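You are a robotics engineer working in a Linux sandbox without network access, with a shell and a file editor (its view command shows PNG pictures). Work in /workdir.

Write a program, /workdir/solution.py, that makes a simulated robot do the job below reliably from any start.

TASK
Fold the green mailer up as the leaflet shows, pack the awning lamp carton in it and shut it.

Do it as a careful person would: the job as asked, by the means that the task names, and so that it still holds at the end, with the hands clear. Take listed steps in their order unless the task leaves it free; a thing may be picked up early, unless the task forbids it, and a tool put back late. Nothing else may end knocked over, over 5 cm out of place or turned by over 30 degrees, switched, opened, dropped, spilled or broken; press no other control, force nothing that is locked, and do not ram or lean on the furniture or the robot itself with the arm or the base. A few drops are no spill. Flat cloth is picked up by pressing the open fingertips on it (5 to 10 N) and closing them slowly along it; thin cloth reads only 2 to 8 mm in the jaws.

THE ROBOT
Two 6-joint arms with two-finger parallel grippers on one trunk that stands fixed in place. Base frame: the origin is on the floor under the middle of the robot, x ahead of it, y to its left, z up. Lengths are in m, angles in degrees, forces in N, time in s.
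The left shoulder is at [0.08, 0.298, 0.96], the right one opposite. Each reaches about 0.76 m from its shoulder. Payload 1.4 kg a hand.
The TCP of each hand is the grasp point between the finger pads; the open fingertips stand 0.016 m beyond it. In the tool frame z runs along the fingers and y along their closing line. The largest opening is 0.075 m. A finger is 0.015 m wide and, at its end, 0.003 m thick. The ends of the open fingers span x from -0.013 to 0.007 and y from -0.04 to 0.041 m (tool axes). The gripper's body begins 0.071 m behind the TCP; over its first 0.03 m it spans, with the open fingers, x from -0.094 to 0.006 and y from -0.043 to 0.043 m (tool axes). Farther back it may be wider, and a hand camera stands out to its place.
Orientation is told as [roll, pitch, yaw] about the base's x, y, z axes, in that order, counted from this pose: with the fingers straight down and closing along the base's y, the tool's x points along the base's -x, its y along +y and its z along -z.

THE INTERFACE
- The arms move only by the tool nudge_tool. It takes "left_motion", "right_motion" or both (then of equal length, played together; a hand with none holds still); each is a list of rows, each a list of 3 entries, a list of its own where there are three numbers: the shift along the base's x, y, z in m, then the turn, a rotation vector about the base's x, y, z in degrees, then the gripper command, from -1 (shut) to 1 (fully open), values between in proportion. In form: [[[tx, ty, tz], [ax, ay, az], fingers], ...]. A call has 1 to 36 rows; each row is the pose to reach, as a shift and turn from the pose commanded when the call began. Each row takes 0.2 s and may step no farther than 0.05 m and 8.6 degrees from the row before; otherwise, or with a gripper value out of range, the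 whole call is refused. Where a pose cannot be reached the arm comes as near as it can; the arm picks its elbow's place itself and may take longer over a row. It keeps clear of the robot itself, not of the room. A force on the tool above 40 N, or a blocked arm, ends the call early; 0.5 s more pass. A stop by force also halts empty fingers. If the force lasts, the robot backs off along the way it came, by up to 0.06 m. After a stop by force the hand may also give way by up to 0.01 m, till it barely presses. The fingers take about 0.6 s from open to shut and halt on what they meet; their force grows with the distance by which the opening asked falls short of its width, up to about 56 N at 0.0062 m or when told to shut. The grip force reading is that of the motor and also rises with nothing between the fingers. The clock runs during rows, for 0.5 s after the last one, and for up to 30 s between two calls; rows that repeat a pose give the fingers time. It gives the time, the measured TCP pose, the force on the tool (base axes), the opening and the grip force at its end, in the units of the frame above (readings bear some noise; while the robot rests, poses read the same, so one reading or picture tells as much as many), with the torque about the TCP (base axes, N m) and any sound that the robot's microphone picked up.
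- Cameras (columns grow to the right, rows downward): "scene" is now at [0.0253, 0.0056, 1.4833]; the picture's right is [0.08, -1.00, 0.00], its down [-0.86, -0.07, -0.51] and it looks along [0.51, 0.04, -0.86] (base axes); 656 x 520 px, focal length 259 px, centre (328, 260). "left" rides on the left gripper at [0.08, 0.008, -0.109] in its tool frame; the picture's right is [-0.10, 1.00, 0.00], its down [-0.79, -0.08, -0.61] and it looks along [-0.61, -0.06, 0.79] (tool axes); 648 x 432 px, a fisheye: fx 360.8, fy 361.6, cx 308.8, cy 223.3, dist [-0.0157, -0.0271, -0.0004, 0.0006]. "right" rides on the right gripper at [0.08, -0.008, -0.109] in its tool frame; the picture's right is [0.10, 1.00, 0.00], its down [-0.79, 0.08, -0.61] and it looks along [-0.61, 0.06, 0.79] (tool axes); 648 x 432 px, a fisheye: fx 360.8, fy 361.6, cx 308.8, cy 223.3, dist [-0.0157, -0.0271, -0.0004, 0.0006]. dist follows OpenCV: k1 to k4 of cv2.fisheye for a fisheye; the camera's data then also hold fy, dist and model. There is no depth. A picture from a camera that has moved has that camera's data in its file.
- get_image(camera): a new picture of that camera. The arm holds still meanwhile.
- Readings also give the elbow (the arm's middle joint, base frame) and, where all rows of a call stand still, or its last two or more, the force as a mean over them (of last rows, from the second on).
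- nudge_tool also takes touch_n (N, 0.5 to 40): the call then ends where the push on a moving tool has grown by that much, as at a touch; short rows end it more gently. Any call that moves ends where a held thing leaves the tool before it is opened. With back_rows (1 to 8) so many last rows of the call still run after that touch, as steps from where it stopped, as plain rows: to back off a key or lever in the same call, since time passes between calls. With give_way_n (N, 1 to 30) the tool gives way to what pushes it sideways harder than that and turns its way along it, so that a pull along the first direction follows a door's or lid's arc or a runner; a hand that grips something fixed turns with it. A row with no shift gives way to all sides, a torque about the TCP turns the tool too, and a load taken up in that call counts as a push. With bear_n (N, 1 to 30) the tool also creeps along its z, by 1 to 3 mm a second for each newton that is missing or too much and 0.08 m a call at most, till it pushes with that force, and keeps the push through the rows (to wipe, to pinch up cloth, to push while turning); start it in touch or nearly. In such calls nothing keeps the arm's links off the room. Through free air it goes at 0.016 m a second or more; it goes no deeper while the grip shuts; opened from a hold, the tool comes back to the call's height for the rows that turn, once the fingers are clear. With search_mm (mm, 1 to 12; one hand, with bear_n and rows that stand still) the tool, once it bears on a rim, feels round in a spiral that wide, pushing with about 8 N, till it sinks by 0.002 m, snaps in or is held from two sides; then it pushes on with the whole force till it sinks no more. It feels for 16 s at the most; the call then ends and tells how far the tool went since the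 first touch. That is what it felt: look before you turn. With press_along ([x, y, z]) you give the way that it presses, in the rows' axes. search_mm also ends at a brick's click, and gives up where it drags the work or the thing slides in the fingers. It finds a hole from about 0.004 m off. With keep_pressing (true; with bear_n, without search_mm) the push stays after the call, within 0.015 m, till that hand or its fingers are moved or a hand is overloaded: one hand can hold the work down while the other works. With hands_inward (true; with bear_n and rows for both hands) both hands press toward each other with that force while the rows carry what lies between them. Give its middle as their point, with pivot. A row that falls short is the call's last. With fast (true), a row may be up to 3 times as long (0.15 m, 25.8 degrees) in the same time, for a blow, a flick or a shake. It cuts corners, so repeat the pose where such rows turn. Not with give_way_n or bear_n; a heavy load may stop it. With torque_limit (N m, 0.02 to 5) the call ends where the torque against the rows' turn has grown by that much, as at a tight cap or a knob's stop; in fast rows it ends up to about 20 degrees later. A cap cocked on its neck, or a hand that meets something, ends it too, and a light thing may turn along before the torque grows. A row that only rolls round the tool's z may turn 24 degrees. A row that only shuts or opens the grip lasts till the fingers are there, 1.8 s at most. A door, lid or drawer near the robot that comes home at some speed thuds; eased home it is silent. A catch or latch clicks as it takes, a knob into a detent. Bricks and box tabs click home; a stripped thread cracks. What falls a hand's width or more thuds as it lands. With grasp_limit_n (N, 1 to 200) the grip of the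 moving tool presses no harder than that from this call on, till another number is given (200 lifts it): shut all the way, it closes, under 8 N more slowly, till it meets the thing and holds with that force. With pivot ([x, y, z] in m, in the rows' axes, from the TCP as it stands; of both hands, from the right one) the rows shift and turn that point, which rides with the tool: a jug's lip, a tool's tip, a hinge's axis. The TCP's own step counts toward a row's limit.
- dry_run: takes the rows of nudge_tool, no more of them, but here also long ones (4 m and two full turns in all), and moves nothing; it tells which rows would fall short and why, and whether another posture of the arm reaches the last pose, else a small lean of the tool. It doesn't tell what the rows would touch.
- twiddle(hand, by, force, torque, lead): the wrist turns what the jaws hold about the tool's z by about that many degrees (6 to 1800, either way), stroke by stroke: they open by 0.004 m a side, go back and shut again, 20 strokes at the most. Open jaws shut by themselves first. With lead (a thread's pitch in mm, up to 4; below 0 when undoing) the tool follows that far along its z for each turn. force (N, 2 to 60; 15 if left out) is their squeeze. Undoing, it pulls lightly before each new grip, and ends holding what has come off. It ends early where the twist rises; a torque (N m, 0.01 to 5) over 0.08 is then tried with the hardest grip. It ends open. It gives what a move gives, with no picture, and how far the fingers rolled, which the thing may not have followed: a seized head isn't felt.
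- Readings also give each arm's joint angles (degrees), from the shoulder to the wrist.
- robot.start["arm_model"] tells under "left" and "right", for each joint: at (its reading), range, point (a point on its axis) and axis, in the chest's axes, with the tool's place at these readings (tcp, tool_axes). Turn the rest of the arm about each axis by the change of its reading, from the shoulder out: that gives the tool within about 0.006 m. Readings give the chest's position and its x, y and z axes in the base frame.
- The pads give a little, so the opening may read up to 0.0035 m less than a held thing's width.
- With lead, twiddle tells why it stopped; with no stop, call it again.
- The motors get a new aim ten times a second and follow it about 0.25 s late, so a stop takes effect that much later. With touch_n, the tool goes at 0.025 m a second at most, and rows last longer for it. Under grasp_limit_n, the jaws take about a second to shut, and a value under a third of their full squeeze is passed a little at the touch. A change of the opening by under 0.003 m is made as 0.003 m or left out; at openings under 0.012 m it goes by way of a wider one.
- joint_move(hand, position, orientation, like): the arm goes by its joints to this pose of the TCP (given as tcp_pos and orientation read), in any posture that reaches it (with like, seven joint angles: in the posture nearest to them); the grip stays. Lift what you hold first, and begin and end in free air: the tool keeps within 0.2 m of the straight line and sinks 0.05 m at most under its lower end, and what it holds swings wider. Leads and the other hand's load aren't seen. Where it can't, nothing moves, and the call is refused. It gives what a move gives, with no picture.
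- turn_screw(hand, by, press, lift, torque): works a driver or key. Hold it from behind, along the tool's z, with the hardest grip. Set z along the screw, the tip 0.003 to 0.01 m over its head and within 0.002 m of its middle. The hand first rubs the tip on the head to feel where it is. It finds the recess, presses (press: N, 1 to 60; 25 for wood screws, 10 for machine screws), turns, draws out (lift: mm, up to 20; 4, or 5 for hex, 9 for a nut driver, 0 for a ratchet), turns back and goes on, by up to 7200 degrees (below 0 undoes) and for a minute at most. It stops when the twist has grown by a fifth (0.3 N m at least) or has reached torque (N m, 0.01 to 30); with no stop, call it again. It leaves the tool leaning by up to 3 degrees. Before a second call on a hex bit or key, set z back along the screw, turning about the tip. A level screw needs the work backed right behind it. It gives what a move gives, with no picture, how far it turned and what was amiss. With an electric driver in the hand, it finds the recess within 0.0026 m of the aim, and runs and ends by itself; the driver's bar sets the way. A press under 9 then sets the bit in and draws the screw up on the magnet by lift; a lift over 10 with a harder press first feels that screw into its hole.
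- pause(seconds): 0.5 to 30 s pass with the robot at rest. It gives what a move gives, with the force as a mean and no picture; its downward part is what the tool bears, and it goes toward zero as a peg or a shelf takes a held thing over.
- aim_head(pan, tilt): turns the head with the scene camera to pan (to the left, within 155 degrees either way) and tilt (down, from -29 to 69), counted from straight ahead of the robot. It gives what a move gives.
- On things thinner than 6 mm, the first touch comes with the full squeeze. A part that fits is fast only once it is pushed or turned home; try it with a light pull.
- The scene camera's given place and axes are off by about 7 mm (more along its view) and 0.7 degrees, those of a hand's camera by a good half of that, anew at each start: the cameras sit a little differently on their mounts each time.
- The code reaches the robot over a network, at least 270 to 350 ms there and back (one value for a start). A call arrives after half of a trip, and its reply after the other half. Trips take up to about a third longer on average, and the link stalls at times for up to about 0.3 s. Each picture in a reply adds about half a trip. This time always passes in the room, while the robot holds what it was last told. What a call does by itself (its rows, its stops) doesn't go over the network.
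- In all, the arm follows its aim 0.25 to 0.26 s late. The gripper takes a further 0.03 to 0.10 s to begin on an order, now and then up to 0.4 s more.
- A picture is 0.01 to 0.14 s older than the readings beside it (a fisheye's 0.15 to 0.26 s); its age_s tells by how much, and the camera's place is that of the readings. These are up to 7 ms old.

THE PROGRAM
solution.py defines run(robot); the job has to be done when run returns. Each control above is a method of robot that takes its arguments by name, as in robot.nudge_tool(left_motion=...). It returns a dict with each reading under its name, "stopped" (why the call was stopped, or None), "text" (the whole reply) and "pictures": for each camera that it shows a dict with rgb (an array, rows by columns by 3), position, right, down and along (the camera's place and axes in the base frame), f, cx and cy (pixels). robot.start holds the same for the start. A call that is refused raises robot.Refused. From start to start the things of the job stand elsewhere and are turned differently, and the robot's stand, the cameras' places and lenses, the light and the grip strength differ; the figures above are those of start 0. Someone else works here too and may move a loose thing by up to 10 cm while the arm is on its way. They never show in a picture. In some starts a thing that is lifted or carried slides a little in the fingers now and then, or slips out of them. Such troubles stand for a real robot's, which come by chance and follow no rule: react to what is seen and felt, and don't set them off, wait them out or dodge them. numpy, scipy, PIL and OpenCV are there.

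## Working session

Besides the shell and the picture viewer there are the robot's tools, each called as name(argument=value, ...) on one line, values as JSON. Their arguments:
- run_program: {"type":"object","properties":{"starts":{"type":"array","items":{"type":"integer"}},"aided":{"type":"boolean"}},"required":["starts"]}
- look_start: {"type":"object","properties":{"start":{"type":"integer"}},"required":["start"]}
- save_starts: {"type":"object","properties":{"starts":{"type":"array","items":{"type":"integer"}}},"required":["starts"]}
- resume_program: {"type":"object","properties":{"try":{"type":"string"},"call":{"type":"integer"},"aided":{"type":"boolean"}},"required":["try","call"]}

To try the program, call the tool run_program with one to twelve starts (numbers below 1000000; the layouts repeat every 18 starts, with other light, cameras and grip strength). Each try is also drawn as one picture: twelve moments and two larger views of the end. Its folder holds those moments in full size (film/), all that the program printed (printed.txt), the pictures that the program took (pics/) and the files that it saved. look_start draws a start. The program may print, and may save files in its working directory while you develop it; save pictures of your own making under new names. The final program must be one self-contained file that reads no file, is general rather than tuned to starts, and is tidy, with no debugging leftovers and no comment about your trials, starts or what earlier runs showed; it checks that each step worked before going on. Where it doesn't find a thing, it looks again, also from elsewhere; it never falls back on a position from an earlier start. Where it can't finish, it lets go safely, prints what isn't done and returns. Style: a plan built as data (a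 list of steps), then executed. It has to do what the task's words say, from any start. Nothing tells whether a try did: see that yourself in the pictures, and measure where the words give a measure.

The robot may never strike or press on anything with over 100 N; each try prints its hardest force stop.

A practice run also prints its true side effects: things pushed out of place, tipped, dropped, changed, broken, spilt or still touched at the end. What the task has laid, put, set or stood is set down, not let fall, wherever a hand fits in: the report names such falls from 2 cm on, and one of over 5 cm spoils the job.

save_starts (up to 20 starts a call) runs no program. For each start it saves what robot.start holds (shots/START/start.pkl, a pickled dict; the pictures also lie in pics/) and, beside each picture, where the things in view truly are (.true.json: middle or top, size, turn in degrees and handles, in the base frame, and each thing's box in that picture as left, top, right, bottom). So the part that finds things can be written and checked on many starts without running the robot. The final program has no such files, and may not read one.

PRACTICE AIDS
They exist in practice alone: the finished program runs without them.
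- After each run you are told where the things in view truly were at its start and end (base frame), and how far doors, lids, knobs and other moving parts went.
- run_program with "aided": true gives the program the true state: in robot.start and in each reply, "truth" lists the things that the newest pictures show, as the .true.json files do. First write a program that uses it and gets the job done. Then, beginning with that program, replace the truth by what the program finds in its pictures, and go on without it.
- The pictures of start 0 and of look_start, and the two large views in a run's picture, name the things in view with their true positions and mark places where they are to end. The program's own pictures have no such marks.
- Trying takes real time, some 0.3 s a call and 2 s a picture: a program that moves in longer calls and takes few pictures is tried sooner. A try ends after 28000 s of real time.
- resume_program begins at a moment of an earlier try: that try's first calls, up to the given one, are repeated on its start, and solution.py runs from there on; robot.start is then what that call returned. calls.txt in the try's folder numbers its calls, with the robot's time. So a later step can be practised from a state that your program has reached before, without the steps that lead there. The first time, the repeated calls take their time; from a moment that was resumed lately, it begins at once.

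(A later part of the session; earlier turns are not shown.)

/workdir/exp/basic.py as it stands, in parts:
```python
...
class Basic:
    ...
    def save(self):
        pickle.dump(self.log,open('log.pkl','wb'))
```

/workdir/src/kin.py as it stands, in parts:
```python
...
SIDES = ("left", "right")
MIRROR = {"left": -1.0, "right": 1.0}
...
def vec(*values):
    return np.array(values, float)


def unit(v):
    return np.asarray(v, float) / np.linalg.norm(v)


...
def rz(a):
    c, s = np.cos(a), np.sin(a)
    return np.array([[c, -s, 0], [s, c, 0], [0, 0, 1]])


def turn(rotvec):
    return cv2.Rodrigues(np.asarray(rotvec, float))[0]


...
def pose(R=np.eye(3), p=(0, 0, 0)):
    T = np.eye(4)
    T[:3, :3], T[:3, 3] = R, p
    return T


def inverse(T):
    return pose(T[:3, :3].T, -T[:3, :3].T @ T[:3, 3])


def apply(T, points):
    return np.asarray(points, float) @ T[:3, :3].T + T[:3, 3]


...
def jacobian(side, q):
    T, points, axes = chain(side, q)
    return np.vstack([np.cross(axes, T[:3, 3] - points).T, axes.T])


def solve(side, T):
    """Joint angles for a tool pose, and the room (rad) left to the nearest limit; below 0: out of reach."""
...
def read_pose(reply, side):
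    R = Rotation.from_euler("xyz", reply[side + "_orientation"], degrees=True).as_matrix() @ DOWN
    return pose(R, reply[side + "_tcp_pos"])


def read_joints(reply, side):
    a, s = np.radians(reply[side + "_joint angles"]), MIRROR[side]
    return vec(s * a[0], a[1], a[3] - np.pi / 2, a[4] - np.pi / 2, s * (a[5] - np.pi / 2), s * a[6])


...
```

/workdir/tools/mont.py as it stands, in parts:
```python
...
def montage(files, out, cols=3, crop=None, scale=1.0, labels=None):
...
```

View /workdir/out/m1.png

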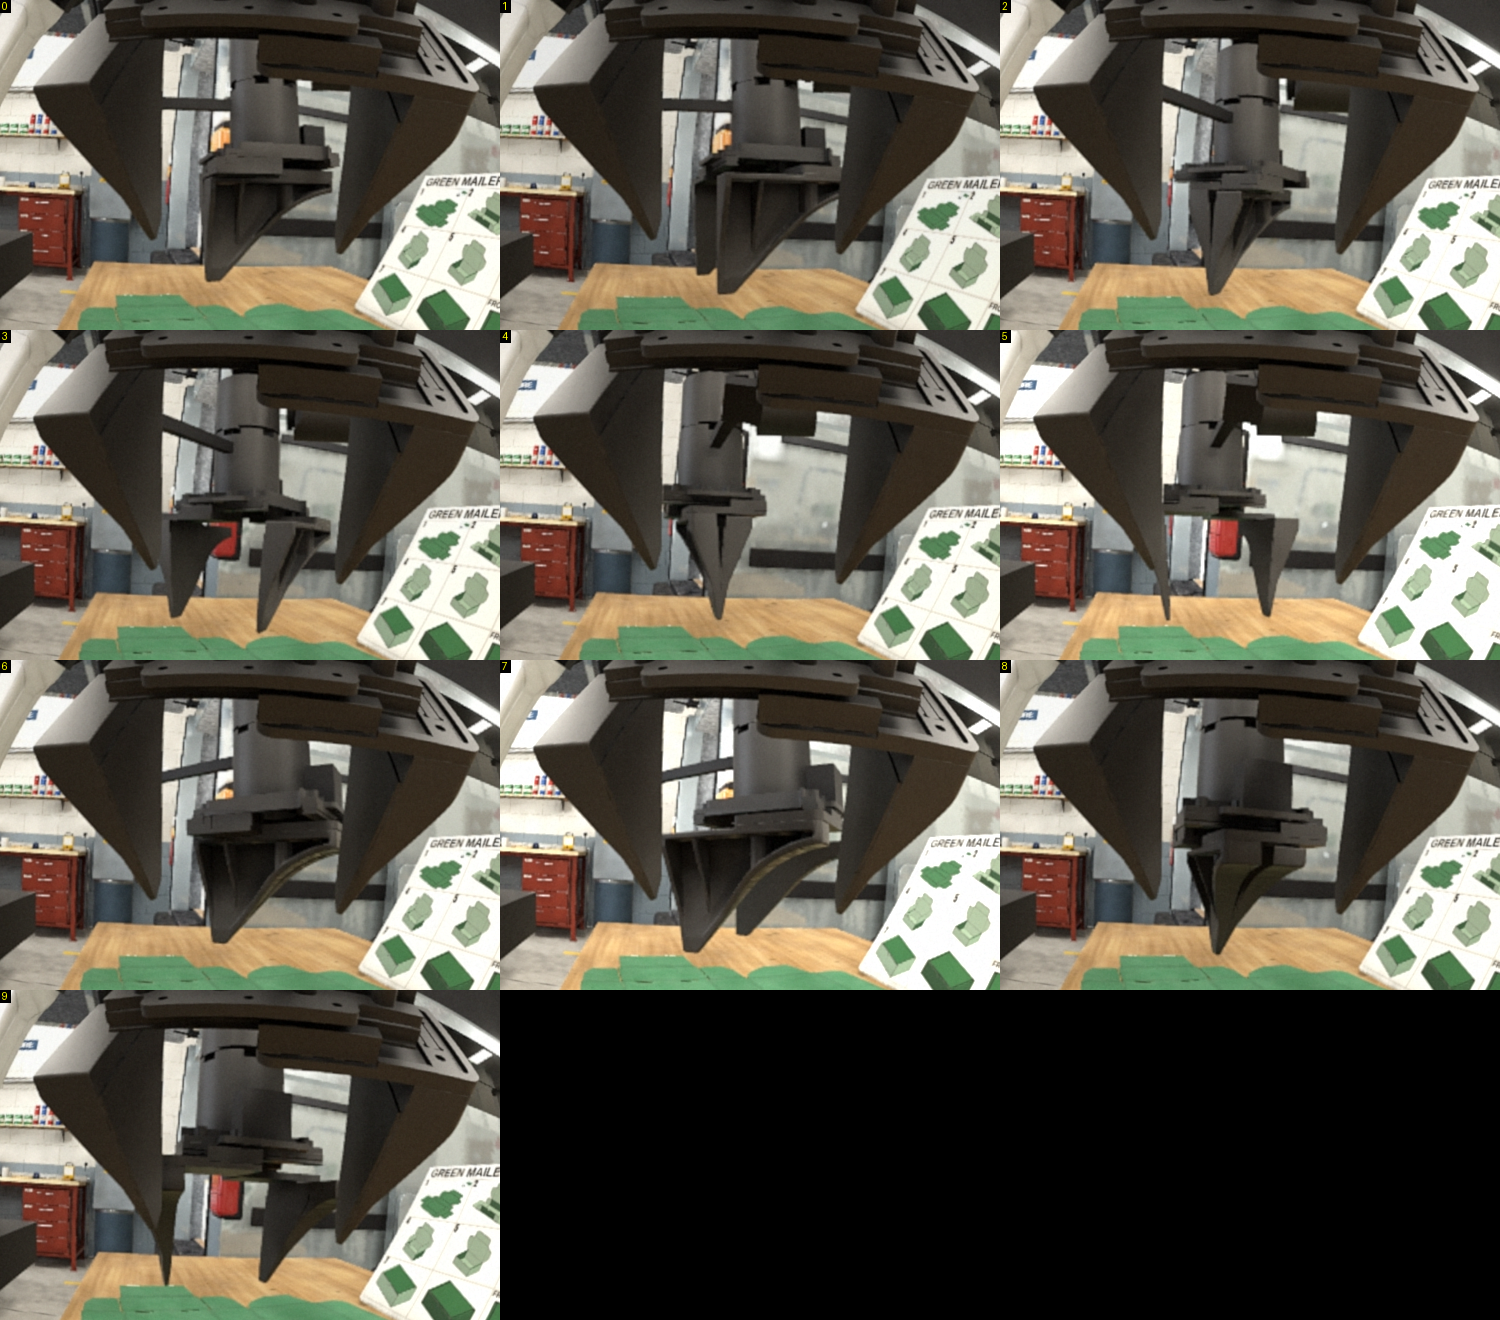

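```bash
cd /workdir; cat > src/cam.py <<'E'


class View:
    """A picture with its lens; `T` is the camera's pose as the robot reads it."""

    def __init__(self, picture):
        self.rgb = np.asarray(picture["rgb"])
        axes = np.column_stack([picture["right"], picture["down"], picture["along"]])
        self.T = pose(Rotation.from_matrix(axes).as_matrix(), picture["position"])
        self.focal = vec(picture["f"], picture.get("fy", picture["f"]))
        self.centre = vec(picture["cx"], picture["cy"])
        self.dist = np.asarray(picture["dist"]) if picture.get("model") == "fisheye" else None

    def bend(self, angle):
        a2 = angle * angle
        return angle * (1 + a2 * (self.dist[0] + a2 * (self.dist[1] + a2 * (self.dist[2] + a2 * self.dist[3]))))

    def pixels(self, points):
        """Pixels of points that are given in the camera's own frame."""
        if self.dist is None:
            return points[..., :2] / np.maximum(points[..., 2:], 1e-3) * self.focal + self.centre
        r = np.maximum(np.linalg.norm(points[..., :2], axis=-1, keepdims=True), 1e-9)
        angle = np.minimum(np.arctan2(r, points[..., 2:]), 1.45)
        return points[..., :2] / r * self.bend(angle) * self.focal + self.centre

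    def rays(self, pixels):
        """Directions, in the camera's own frame, in which pixels look."""
        xy = (np.asarray(pixels, float) - self.centre) / self.focal
        if self.dist is None:
            d = np.concatenate([xy, np.ones_like(xy[..., :1])], -1)
            return d / np.linalg.norm(d, axis=-1, keepdims=True)
        r = np.maximum(np.linalg.norm(xy, axis=-1, keepdims=True), 1e-9)
        grid = np.linspace(0, 1.45, 300)
        angle = np.interp(r, self.bend(grid), grid)
        return np.concatenate([xy / r * np.sin(angle), np.cos(angle)], -1)
E
python3 - <<'E'
exec(open('/workdir/src/kin.py').read()); exec(open('/workdir/src/cam.py').read())
import pickle
from PIL import Image, ImageDraw
L=pickle.load(open('runs/003_start0/log.pkl','rb'))
P=[e for e in L if e['kind']=='pic']
ims=[]
for k,plane in [(0,'xz'),(4,'yz'),(5,'yz'),(8,'yz')]:
    e=P[k]; V=View(e['pic']); T=read_pose(e['r'],'left')
    a=np.arange(-0.11,0.11,0.0004); z=np.arange(-0.22,0.04,0.0004)
    A,Z=np.meshgrid(a,z); pts=np.stack([A,0*A,Z] if plane=='xz' else [0*A,A,Z],-1)
    px=V.pixels(apply(inverse(V.T)@T,pts)).astype(np.float32)
    im=cv2.remap(V.rgb,px[...,0],px[...,1],cv2.INTER_CUBIC); im=(255*(im/255.)**0.55).astype(np.uint8)
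    im=Image.fromarray(im); d=ImageDraw.Draw(im)
    for x in np.arange(-0.1,0.11,0.02):
        for zz in np.arange(-0.2,0.04,0.02):
            u,v=(x+0.11)/0.0004,(zz+0.22)/0.0004; r=3 if abs(x)+abs(zz)<1e-6 else 1; d.ellipse((u-r,v-r,u+r,v+r),fill=(255,0,0))
    ims.append(np.array(im))
Image.fromarray(np.vstack([np.hstack(ims[:2]),np.hstack(ims[2:])])).save('out/m1.png')
# joint errors
np.set_printoptions(precision=2,suppress=True,linewidth=200)
M=[e for e in L if e['kind']=='move']
for s in ['left']:
  prev=None
  for e in M[:32]:
    qc=solve(s,e['cmd'][s])[0]; q=read_joints(e['r'],s); J=jacobian(s,q)
    tau=J.T@np.r_[e['r'][s+'_wrist_force'],e['r'][s+'_moment']]
    if prev is not None: print(len(e['paths'][s]),'dq',np.degrees(q-prev),'err',np.degrees(qc-q),'tau',tau)
    prev=q
E
```

```text
9 dq [  5.8  32.4 -28.2 -10.2  -6.7   2.4] err [ 0.34  0.97 -1.16 -0.53 -0.94  0.61] tau [-0.01  1.25  2.4   1.71  0.16 -0.1 ]
1 dq [ 1.  -0.1  0.2 -0.8 -0.2  0.6] err [ 0.38  0.94  0.01 -0.39 -0.39  0.92] tau [-0.19 -0.56 -0.3   0.06  0.14 -0.05]
3 dq [ 0.4  0.   0.2 -0.2  0.1  0.2] err [ 0.43  0.56  0.26  0.21 -0.26  0.8 ] tau [-0.52 -0.6  -0.84 -0.47  0.22 -0.1 ]
4 dq [ 2.6 -3.2  1.3  1.1  1.9 -3.3] err [ 0.45 -1.39  0.54  0.83  0.63 -0.64] tau [-0.39 -0.43 -1.33 -1.12  0.08  0.01]
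2 dq [ 3.4 -0.1  0.9 -2.2  0.2  0. ] err [ 0.22  1.35  0.91 -1.38  0.53  0.73] tau [ 0.16 -0.92 -0.43  0.16 -0.1  -0.01]
7 dq [ -1.  -37.7  35.   -7.6   3.  -12.5] err [-0.81 -0.74  1.24  0.61  0.6  -1.47] tau [ 0.82 -0.7  -1.56 -0.93 -0.51  0.11]
1 dq [-2.  -3.   1.3  3.3  0.7 -2.7] err [-0.54 -0.68  0.94  1.44  0.54 -1.11] tau [ 0.14 -0.53 -1.4  -0.9  -0.18  0.04]
1 dq [-0.3  0.   0.   0.8  0.  -0.5] err [-0.46 -0.49  0.27  0.75  0.37 -0.58] tau [ 0.44 -0.09 -0.57 -0.48 -0.3   0.11]
1 dq [0.1 0.  0.  0.9 1.  0.1] err [-0.2   0.83  0.25  0.9   0.77  0.47] tau [-0.14 -0.12 -0.07 -0.01  0.04 -0.04]
2 dq [-7.4  0.1 -1.9  4.1  0.2  0.5] err [-0.41  0.29 -1.06  1.12 -0.58  0.3 ] tau [-0.09  0.5   1.51  0.91  0.02  0.03]
7 dq [ -4.8  18.1 -18.3  20.9   1.5 -10.7] err [-0.63  0.72 -1.07  1.25  0.76 -1.17] tau [-0.21  0.63  1.77  0.99 -0.09  0.12]
5 dq [ 0.2  0.2  0.   0.6 -0.1 -0.3] err [ 0.09  0.89 -0.46  0.49 -0.61  0.16] tau [-0.06  0.18  1.08  0.76  0.01  0.06]
4 dq [ 1.7 -0.2  4.4  1.1 -1.9 -6.9] err [ 0.47 -0.82  0.7   0.8  -0.61 -0.72] tau [ 0.08 -0.34 -0.99 -0.63  0.02  0.  ]
4 dq [ 2.6 -2.3 -0.7 -5.   1.5  1.8] err [ 0.21 -1.17 -1.05 -0.62  0.81  0.7 ] tau [-0.25  0.32  0.05 -0.19  0.09 -0.11]
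1 dq [-2.6  0.2 -0.8  0.8  0.2 -0.4] err [-0.33  0.95 -1.04  0.84  0.58 -1.14] tau [-0.15  0.47  1.7   1.1  -0.17  0.21]
9 dq [-17.5   7.   -4.  -25.3 -22.1  15.5] err [-0.34  1.07 -0.29 -0.98 -0.86  0.96] tau [0.17 0.18 0.89 0.73 0.01 0.05]
1 dq [ 0.2  0.   0.   0.  -0.1  0. ] err [-0.01  1.13 -0.41 -0.22 -0.86  0.6 ] tau [ 0.31  0.4   1.42  1.03 -0.02  0.03]
1 dq [-1.   4.9 -0.4  0.  -1.5  0. ] err [-0.67  0.92 -1.42 -1.12 -1.49 -0.1 ] tau [ 0.29  0.56  1.55  1.13 -0.05  0.17]
5 dq [ 3.  -0.7 -5.9 -3.9 -0.9 -0.2] err [ 0.49 -1.5  -0.87 -1.13 -0.68  0.24] tau [ 0.23  0.56  0.18 -0.09  0.04 -0.03]
1 dq [-0.1  0.   0.  -0.3  0.   0. ] err [ 0.16 -1.31 -0.64 -1.11 -0.51  0.16] tau [-0.06  0.47  0.04 -0.17  0.11 -0.05]
9 dq [ 7.3 -2.6  0.2 19.4 29.1 13.2] err [ 0.45 -1.01  0.99  0.63  0.54  0.79] tau [-0.01 -0.67 -1.58 -1.07  0.09 -0.11]
3 dq [0.  0.  0.3 0.1 0.  0. ] err [ 0.37 -1.29  0.9   0.64  0.38  0.46] tau [-0.01 -0.39 -1.74 -1.43  0.02 -0.04]
3 dq [-0.2  0.   0.   0.3  0.   0. ] err [ 0.11 -1.1   0.83  0.45  0.27  0.55] tau [ 0.02 -0.07 -1.29 -1.24  0.03 -0.05]
2 dq [-0.5 -5.9  0.4 -0.3  5.5  2.1] err [-0.38 -0.9  -0.34  0.67  1.54  0.94] tau [ 0.21  0.31  0.01 -0.26 -0.18 -0.01]
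1 dq [ 0.8  0.1 -1.8  3.1  2.2  0.1] err [ 0.51  0.99 -1.29  1.56  1.23  0.08] tau [-0.57  0.67  1.8   1.19  0.06 -0.  ]
8 dq [  1.4  -9.7  28.3 -51.4  -3.8  18.6] err [ 0.64 -1.33  1.07 -3.54 -0.21  1.39] tau [-0.33 -0.54 -1.86 -1.16  0.14 -0.06]
3 dq [-0.5 -1.3  0.  -3.8 -1.3  1.4] err [-0.45 -1.   -0.88 -0.98 -0.92  0.73] tau [ 0.57  0.88  0.63  0.24 -0.19 -0.01]
3 dq [-1.   0.   0.   0.   0.  -0.1] err [-0.55 -0.64 -0.43 -1.34 -0.34 -0.61] tau [ 0.07  0.98  0.79  0.3  -0.07  0.02]
2 dq [ 0.3  0.  -2.1 -1.1  0.  -0.1] err [ 0.25 -0.96 -1.3  -1.   -0.16 -0.95] tau [-0.4   1.12  1.18  0.56  0.11  0.  ]
3 dq [-2.9  2.   0.2 -0.7  3.2 -5.9] err [-0.43  0.86  0.68 -0.92  0.97 -1.05] tau [ 0.62 -1.1  -1.1  -0.42 -0.23  0.14]
11 dq [ -2.5  -5.1  -3.8  48.5 -24.7 -62.4] err [ 0.52 -0.49 -1.55  1.35 -0.6  -1.45] tau [-0.3   0.91  1.23  0.33  0.21  0.04]
```

View /workdir/out/m1.png

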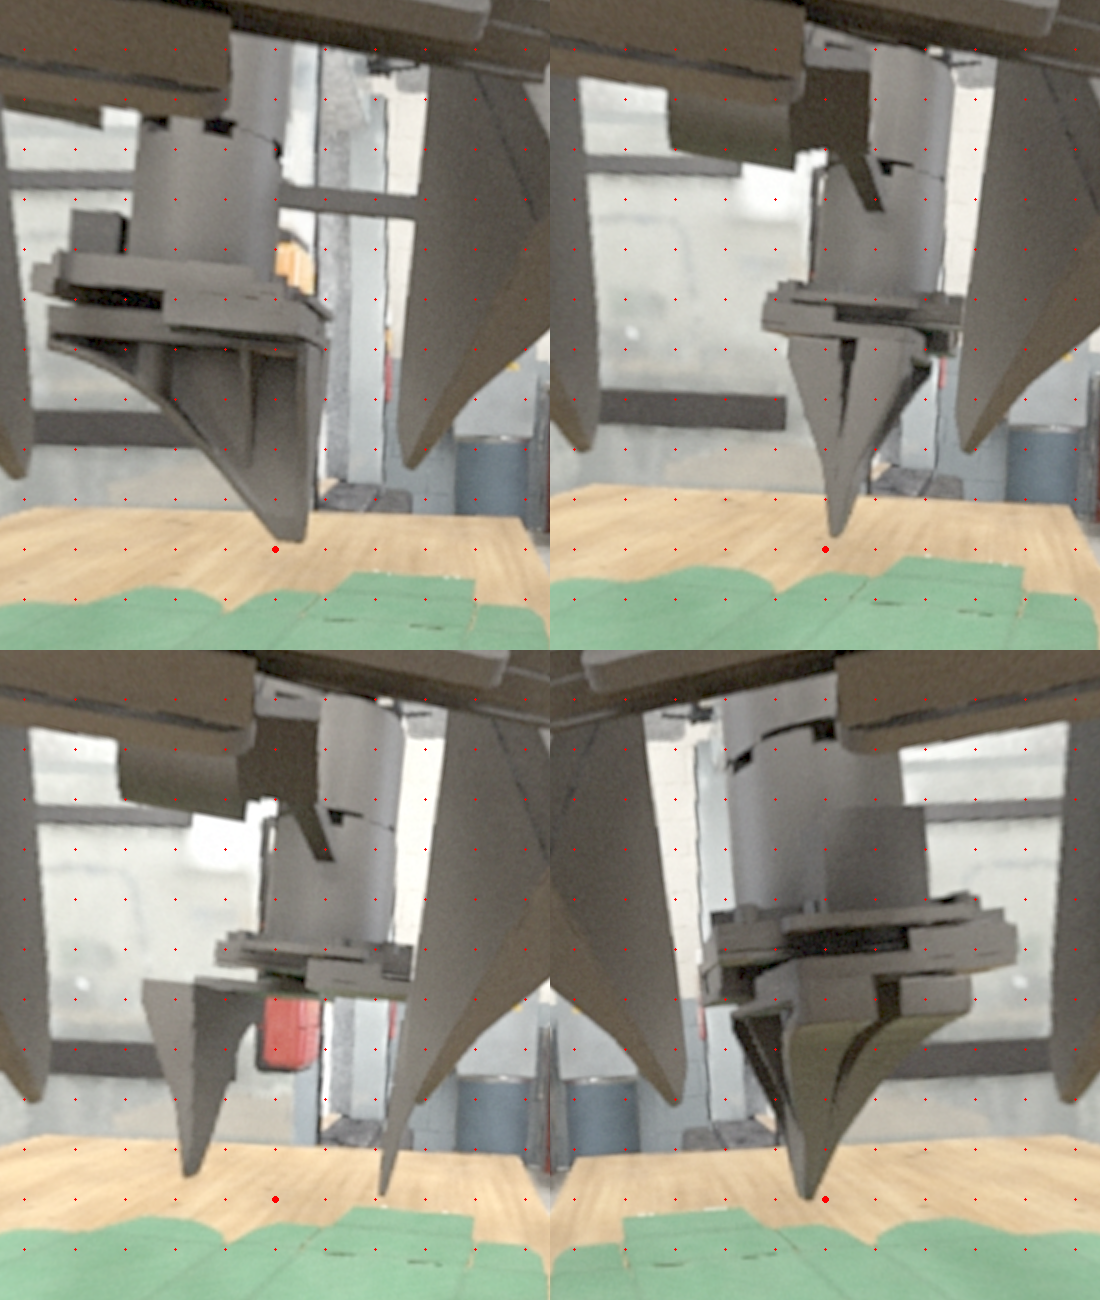

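```bash
cd /workdir; python3 - <<'E'
exec(open('/workdir/src/kin.py').read())
import pickle
np.set_printoptions(precision=2,suppress=True,linewidth=200)
L=pickle.load(open('runs/003_start0/log.pkl','rb'))
M=[e for e in L if e['kind']=='move'][:112]
for s in SIDES:
  D=[];prev=None;pc=None
  for e in M:
    qc=solve(s,e['cmd'][s])[0]; q=solve(s,read_pose(e['r'],s))[0]; J=jacobian(s,q)
    if prev is not None: D.append((qc-q,J,np.array(e['r'][s+'_wrist_force']),np.array(e['r'][s+'_moment']),q-prev,q,qc-pc))
    prev=q;pc=qc
  def res(x,show=False):
    K=x[:6]; w=x[6]; out=[]
    for e,J,F,Mo,_,_,_ in D:
        Jw=J.copy(); Jw[3:]*=w
        f=-np.linalg.solve(Jw@Jw.T+np.diag([0,0,0,1,1,1])*x[7]**2+1e-6*np.eye(6),Jw@(K*e))
        out.append(f[:3]-F)
    return np.ravel(out)
  r=least_squares(res,[80,80,80,10,10,10,0.1,0.3],loss='soft_l1'); print(s,r.x,np.sqrt(np.mean(res(r.x)**2)),np.median(abs(res(r.x))),np.std([d[2] for d in D]))
  E=np.degrees([d[0] for d in D]); dq=np.degrees([d[4] for d in D]); 
  for j in range(6):
    p=dq[:,j]>1; n=dq[:,j]<-1; z=abs(dq[:,j])<0.3
    print(j,'pos %.2f+-%.2f neg %.2f+-%.2f still rms %.2f'%(E[p,j].mean(),E[p,j].std(),E[n,j].mean(),E[n,j].std(),E[z,j].std()))
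E
```

```text
left [26.66 31.21 33.61  0.85  5.53  5.24 26.95  7.16] 0.8369698415790499 0.5130108234525074 2.132652222656122
0 pos 0.35+-0.18 neg -0.45+-0.23 still rms 0.32
1 pos 0.89+-0.40 neg -0.78+-0.57 still rms 0.88
2 pos 0.70+-0.46 neg -1.13+-0.35 still rms 0.84
3 pos 1.18+-0.46 neg -1.04+-1.04 still rms 0.87
4 pos 0.92+-0.35 neg -0.95+-0.45 still rms 0.55
5 pos 0.98+-0.47 neg -1.24+-0.49 still rms 0.53
right [29.13 28.35 31.94  0.78  0.14  0.86 90.48 14.22] 0.8720023012435075 0.5060850118087001 2.176950593987709
0 pos 0.41+-0.11 neg -0.34+-0.16 still rms 0.24
1 pos 0.89+-0.38 neg -0.87+-0.39 still rms 0.76
2 pos 0.94+-0.28 neg -1.13+-0.28 still rms 0.65
3 pos 1.10+-0.79 neg -1.17+-0.97 still rms 0.72
4 pos 0.95+-0.41 neg -1.12+-0.61 still rms 0.57
5 pos 0.98+-0.43 neg -0.90+-0.41 still rms 0.54
```

```bash
cd /workdir; cat > tools/t_outline.py <<'E'
exec(open('/workdir/src/kin.py').read()); exec(open('/workdir/src/cam.py').read())
import pickle,json
from PIL import Image, ImageDraw
def load(path):
    p=json.load(open(path+'.json')); p['rgb']=np.array(Image.open(path+'.png').convert('RGB')); return View(p)
def truth(i):
    T={}
    for c in ['scene','left','right']:
        for t in json.load(open(f'/workdir/shots/{i}/pics/000_{c}.true.json'))['things']: T[t['name']]=t
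    m=T['green mailer']; return pose(rz(np.radians(m['yaw'])),[m['centre'][0],m['centre'][1],0.74])
res=0.0005
u=np.arange(-0.27,0.27,res); v=np.arange(0.34,-0.16,-res); U,Vv=np.meshgrid(u,v); G=np.stack([U,Vv,0*U+0.003],-1)
def rect(V,C):
    px=V.pixels(apply(C,G)).astype(np.float32); return cv2.remap(V.rgb,px[...,0],px[...,1],cv2.INTER_CUBIC)
if __name__=='__main__':
    ims=[]
    for i in [3,10,1]:
        V=load(f'shots/{i}/pics/000_scene'); ims.append(rect(V,inverse(V.T)@truth(i)))
    V=load('runs/002_start0/pics/002_left'); ims.append(rect(V,inverse(V.T)@truth(0)))
    M=np.vstack([np.hstack(ims[:2]),np.hstack(ims[2:])]); Image.fromarray(M).resize((1400,1296)).save('out/m1.png')
E
python3 tools/t_outline.py
```

```text
(no output)
```

View /workdir/out/m1.png

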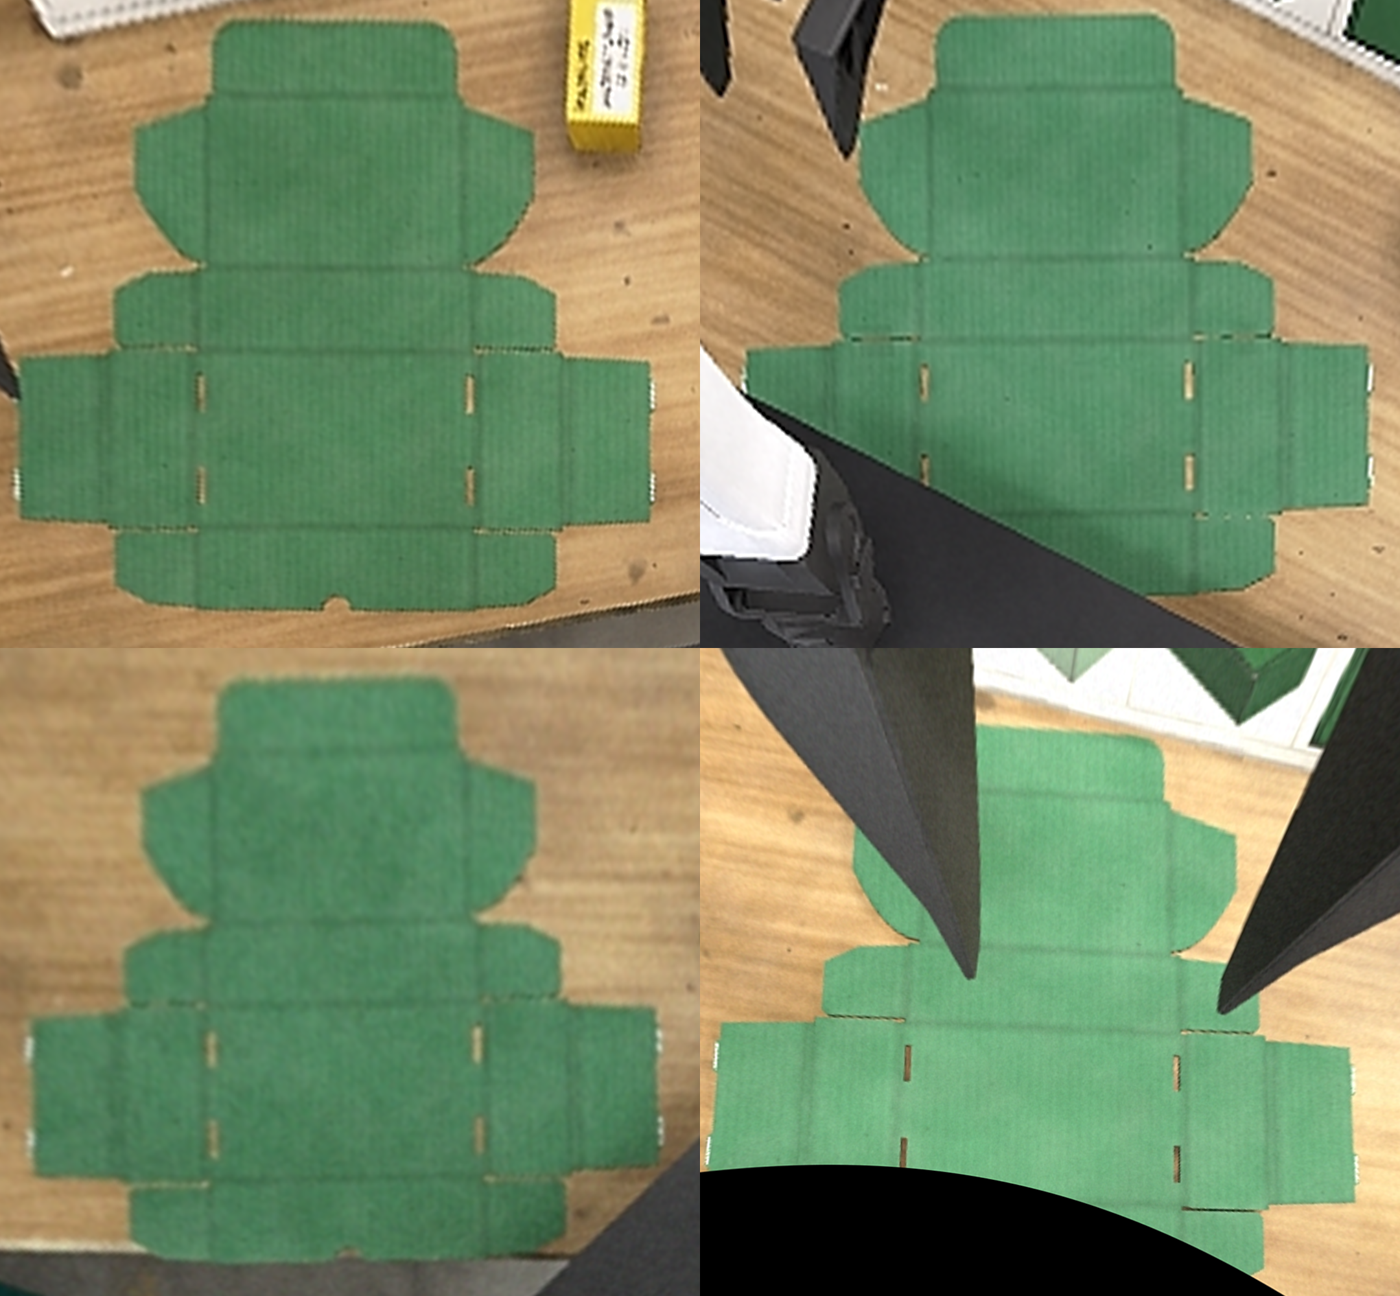

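```bash
cd /workdir; cat > src/model.py <<'E'


# The mailer's frame: origin on the table under the middle of its floor, u to the right, v toward the lid, z up.
CARD = 0.003
HALF_U, HALF_V, WALL = 0.1083, 0.0665, 0.063
EAR_U, WING_U, TOP_U, INNER_U, END_U = 0.105, 0.0965, 0.1713, 0.1782, 0.2403
LID_V, FLAP_V, END_V = 0.1294, 0.2591, 0.3151


def both_halves(points):
    return points + [(-u, v) for u, v in points[::-1]]


def make_panels():
    """name: (parent, point on the crease, direction of the crease, outline in the flat blank)"""
    panels = {
        "floor": (None, (0, 0), (1, 0), both_halves([(HALF_U, -HALF_V), (HALF_U, HALF_V)])),
        "front": ("floor", (0, -HALF_V), (-1, 0), both_halves(
            [(0.004, -0.1205), (0.009, -0.1245), (0.0105, -LID_V), (EAR_U, -LID_V), (EAR_U, -HALF_V)])),
        "back": ("floor", (0, HALF_V), (1, 0), both_halves([(EAR_U, HALF_V), (EAR_U, LID_V)])),
        "lid": ("back", (0, LID_V), (1, 0), both_halves([(WING_U, LID_V), (WING_U, FLAP_V)])),
        "flap": ("lid", (0, FLAP_V), (1, 0), both_halves(
            [(0.0935, FLAP_V), (0.092, 0.301), (0.0895, 0.3085), (0.084, 0.3135), (0.077, END_V)])),
    }
    ear = [(EAR_U, 0.0695), (0.162, 0.0695), (0.1673, 0.075), (0.1673, 0.114), (0.148, 0.1245), (EAR_U, 0.1275)]
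    wing = [(WING_U, 0.133), (0.106, 0.134), (0.117, 0.141), (0.131, 0.155), (0.1506, 0.190), (0.1506, 0.232),
            (WING_U, 0.254)]
    for side, s in MIRROR.items():
        def add(name, parent, crease, outline):
            panels[f"{side} {name}"] = (parent, (s * crease, 0), (0, -s), [(s * u, v) for u, v in outline])
        add("front ear", "front", EAR_U, [(u, -v) for u, v in ear])
        add("back ear", "back", EAR_U, ear)
        add("outer", "floor", HALF_U, [(HALF_U, -HALF_V), (TOP_U, -HALF_V), (TOP_U, HALF_V), (HALF_U, HALF_V)])
        add("top", f"{side} outer", TOP_U, [(TOP_U, -HALF_V), (INNER_U, -HALF_V), (INNER_U, HALF_V), (TOP_U, HALF_V)])
        add("inner", f"{side} top", INNER_U, [(INNER_U, -0.0625), (END_U, -0.060), (END_U, 0.060), (INNER_U, 0.0625)])
        add("wing", "lid", WING_U, wing)
    return panels


PANELS = make_panels()


def fold(angles):
    """Where each panel of the flat blank gets to, for crease angles in degrees."""
    placed = {"floor": np.eye(4)}
    for name, (parent, point, axis, _) in PANELS.items():
        if parent:
            R, pivot = turn(vec(*axis, 0) * np.radians(angles.get(name, 0.0))), vec(*point, CARD / 2)
            placed[name] = placed[parent] @ pose(R, pivot - R @ pivot)
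    return placed


def trace_outline(outline, step=0.005):
    """Points along an outline with the outward direction at each, and the closed outline in short pieces."""
    corners = np.array(outline, float)
    following = np.roll(corners, -1, 0)
    sense = np.sign(np.sum(corners[:, 0] * following[:, 1] - corners[:, 1] * following[:, 0]))
    points, outward, ring = [], [], []
    for a, b in zip(corners, following):
        n, d = max(1, round(np.linalg.norm(b - a) / step)), unit(b - a)
        points += [a + (b - a) * (i + 0.5) / n for i in range(n)]
        outward += [sense * vec(d[1], -d[0])] * n
        ring += [a + (b - a) * i / n for i in range(0, n, 3)]
    return [np.column_stack([x, np.full(len(x), z)]) for x, z in ((points, CARD / 2), (outward, 0), (ring, CARD / 2))]


OUTLINES = {name: trace_outline(panel[3]) for name, panel in PANELS.items()}
E
cat > tools/t_col.py <<'E'
exec(open('/workdir/tools/t_outline.py').read().split("if __name__")[0])
import sys; sys.path.insert(0,'tools'); from mont import montage
def green(rgb):
    f=cv2.GaussianBlur(rgb.astype(np.float32),(0,0),0.7); r,g,b=f[...,0],f[...,1],f[...,2]
    return (g-r)/(g+r+12), (g-b)/(g+b+12)
ims=[]
for i in range(18):
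  for c in ['scene','left']:
    V=load(f'shots/{i}/pics/000_{c}'); a,b=green(V.rgb)
    C=inverse(V.T)@truth(i); px=V.pixels(apply(C,[[0,0,0],[0.05,0.1,0],[0.2,0.25,0],[0.3,0,0]])).astype(int)
    px=np.clip(px,0,[640,425])
    m=(a>0.1)&(b>0.03)
    print(i,c,'green a,b',np.percentile(a[m],[10,50,90]).round(2),np.percentile(b[m],[10,50,90]).round(2),[V.rgb[y,x].tolist() for x,y in px])
    if i in (1,5,12,13,14,16): ims.append(np.dstack([np.clip(128+a*500,0,255),np.clip(128+a*500,0,255),np.clip(128+b*500,0,255)]).astype(np.uint8)[:432])
montage(ims,'out/m1.png',4,scale=0.6)
E
python3 tools/t_col.py
```

```text
0 scene green a,b [0.17 0.21 0.23] [0.16 0.17 0.18] [[92, 145, 102], [83, 134, 92], [198, 161, 113], [209, 176, 129]]
0 left green a,b [0.19 0.21 0.22] [0.14 0.15 0.16] [[113, 177, 127], [129, 195, 143], [44, 66, 41], [244, 209, 152]]
1 scene green a,b [0.19 0.23 0.25] [0.15 0.16 0.17] [[76, 132, 93], [84, 134, 100], [184, 153, 113], [138, 116, 82]]
1 left green a,b [0.18 0.21 0.39] [0.05 0.15 0.16] [[95, 152, 110], [97, 155, 114], [94, 149, 108], [89, 140, 99]]
2 scene green a,b [0.18 0.22 0.24] [0.15 0.16 0.18] [[75, 128, 87], [88, 142, 104], [255, 254, 202], [180, 154, 119]]
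2 left green a,b [0.2  0.22 0.23] [0.14 0.15 0.16] [[98, 156, 113], [56, 83, 60], [38, 36, 32], [213, 194, 160]]
3 scene green a,b [0.18 0.21 0.22] [0.16 0.17 0.19] [[82, 132, 89], [88, 133, 94], [255, 239, 148], [203, 163, 118]]
3 left green a,b [0.17 0.19 0.21] [0.15 0.16 0.17] [[107, 162, 114], [107, 161, 114], [125, 92, 18], [145, 182, 134]]
4 scene green a,b [0.16 0.21 0.24] [0.1  0.16 0.18] [[87, 138, 98], [95, 143, 103], [200, 164, 118], [204, 174, 127]]
4 left green a,b [0.2  0.22 0.24] [0.13 0.14 0.15] [[118, 190, 142], [46, 47, 41], [248, 225, 170], [242, 221, 174]]
5 scene green a,b [0.19 0.23 0.25] [0.15 0.17 0.18] [[69, 116, 81], [79, 126, 90], [161, 128, 94], [179, 145, 105]]
5 left green a,b [0.19 0.21 0.23] [0.14 0.15 0.17] [[105, 167, 120], [108, 170, 123], [35, 35, 31], [255, 227, 177]]
6 scene green a,b [0.18 0.21 0.23] [0.16 0.17 0.19] [[95, 152, 105], [103, 160, 114], [223, 183, 132], [74, 72, 69]]
6 left green a,b [0.18 0.2  0.22] [0.15 0.16 0.17] [[107, 166, 119], [123, 189, 136], [255, 226, 168], [65, 106, 73]]
7 scene green a,b [0.17 0.21 0.23] [0.16 0.18 0.19] [[94, 149, 103], [86, 139, 94], [197, 162, 120], [52, 48, 43]]
7 left green a,b [0.17 0.19 0.21] [0.16 0.17 0.18] [[108, 164, 115], [99, 154, 106], [37, 33, 27], [237, 203, 148]]
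8 scene green a,b [0.18 0.23 0.25] [0.15 0.16 0.18] [[86, 145, 107], [87, 141, 105], [62, 63, 62], [69, 69, 70]]
8 left green a,b [0.19 0.21 0.23] [0.15 0.16 0.18] [[97, 150, 107], [95, 152, 106], [203, 169, 122], [130, 106, 71]]
9 scene green a,b [0.19 0.22 0.24] [0.16 0.17 0.2 ] [[90, 144, 101], [90, 143, 100], [189, 156, 109], [210, 181, 126]]
9 left green a,b [0.18 0.2  0.22] [0.18 0.18 0.19] [[113, 172, 117], [114, 173, 118], [200, 173, 128], [251, 216, 152]]
10 scene green a,b [0.19 0.22 0.24] [0.13 0.15 0.17] [[91, 145, 108], [87, 142, 104], [201, 164, 119], [218, 185, 139]]
10 left green a,b [0.18 0.2  0.22] [0.14 0.15 0.17] [[113, 182, 130], [116, 176, 131], [46, 43, 36], [252, 223, 169]]
11 scene green a,b [0.19 0.22 0.24] [0.14 0.15 0.17] [[87, 142, 104], [93, 146, 108], [189, 152, 108], [156, 127, 92]]
11 left green a,b [0.2  0.21 0.23] [0.11 0.12 0.13] [[106, 174, 134], [118, 183, 143], [222, 191, 152], [204, 173, 136]]
12 scene green a,b [0.16 0.19 0.21] [0.17 0.18 0.2 ] [[87, 139, 93], [89, 135, 92], [207, 168, 118], [183, 145, 101]]
12 left green a,b [0.21 0.23 0.24] [0.13 0.14 0.15] [[99, 166, 119], [103, 163, 122], [42, 43, 38], [226, 210, 166]]
13 scene green a,b [0.18 0.23 0.25] [0.13 0.15 0.17] [[83, 135, 100], [81, 136, 100], [170, 143, 109], [184, 161, 121]]
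13 left green a,b [0.18 0.2  0.22] [0.14 0.15 0.17] [[102, 152, 113], [103, 157, 114], [44, 41, 37], [236, 208, 162]]
14 scene green a,b [0.2  0.23 0.26] [0.15 0.16 0.18] [[83, 136, 96], [83, 139, 100], [191, 157, 112], [190, 158, 117]]
14 left green a,b [0.18 0.2  0.22] [0.14 0.15 0.16] [[99, 160, 115], [122, 179, 134], [217, 182, 137], [214, 184, 138]]
15 scene green a,b [0.17 0.22 0.24] [0.15 0.16 0.17] [[81, 134, 95], [83, 133, 94], [183, 167, 144], [184, 149, 107]]
15 left green a,b [0.18 0.2  0.22] [0.15 0.15 0.16] [[102, 160, 115], [103, 163, 117], [234, 200, 147], [115, 168, 124]]
16 scene green a,b [0.18 0.22 0.24] [0.15 0.16 0.19] [[80, 135, 92], [92, 145, 102], [186, 151, 107], [207, 172, 125]]
16 left green a,b [0.2  0.22 0.24] [0.14 0.15 0.16] [[89, 150, 107], [103, 162, 120], [210, 183, 136], [216, 187, 139]]
17 scene green a,b [0.15 0.2  0.22] [0.15 0.17 0.18] [[98, 151, 108], [94, 146, 103], [218, 177, 122], [226, 184, 130]]
17 left green a,b [0.19 0.21 0.23] [0.15 0.16 0.17] [[93, 150, 106], [86, 138, 98], [181, 152, 112], [202, 173, 126]]
```

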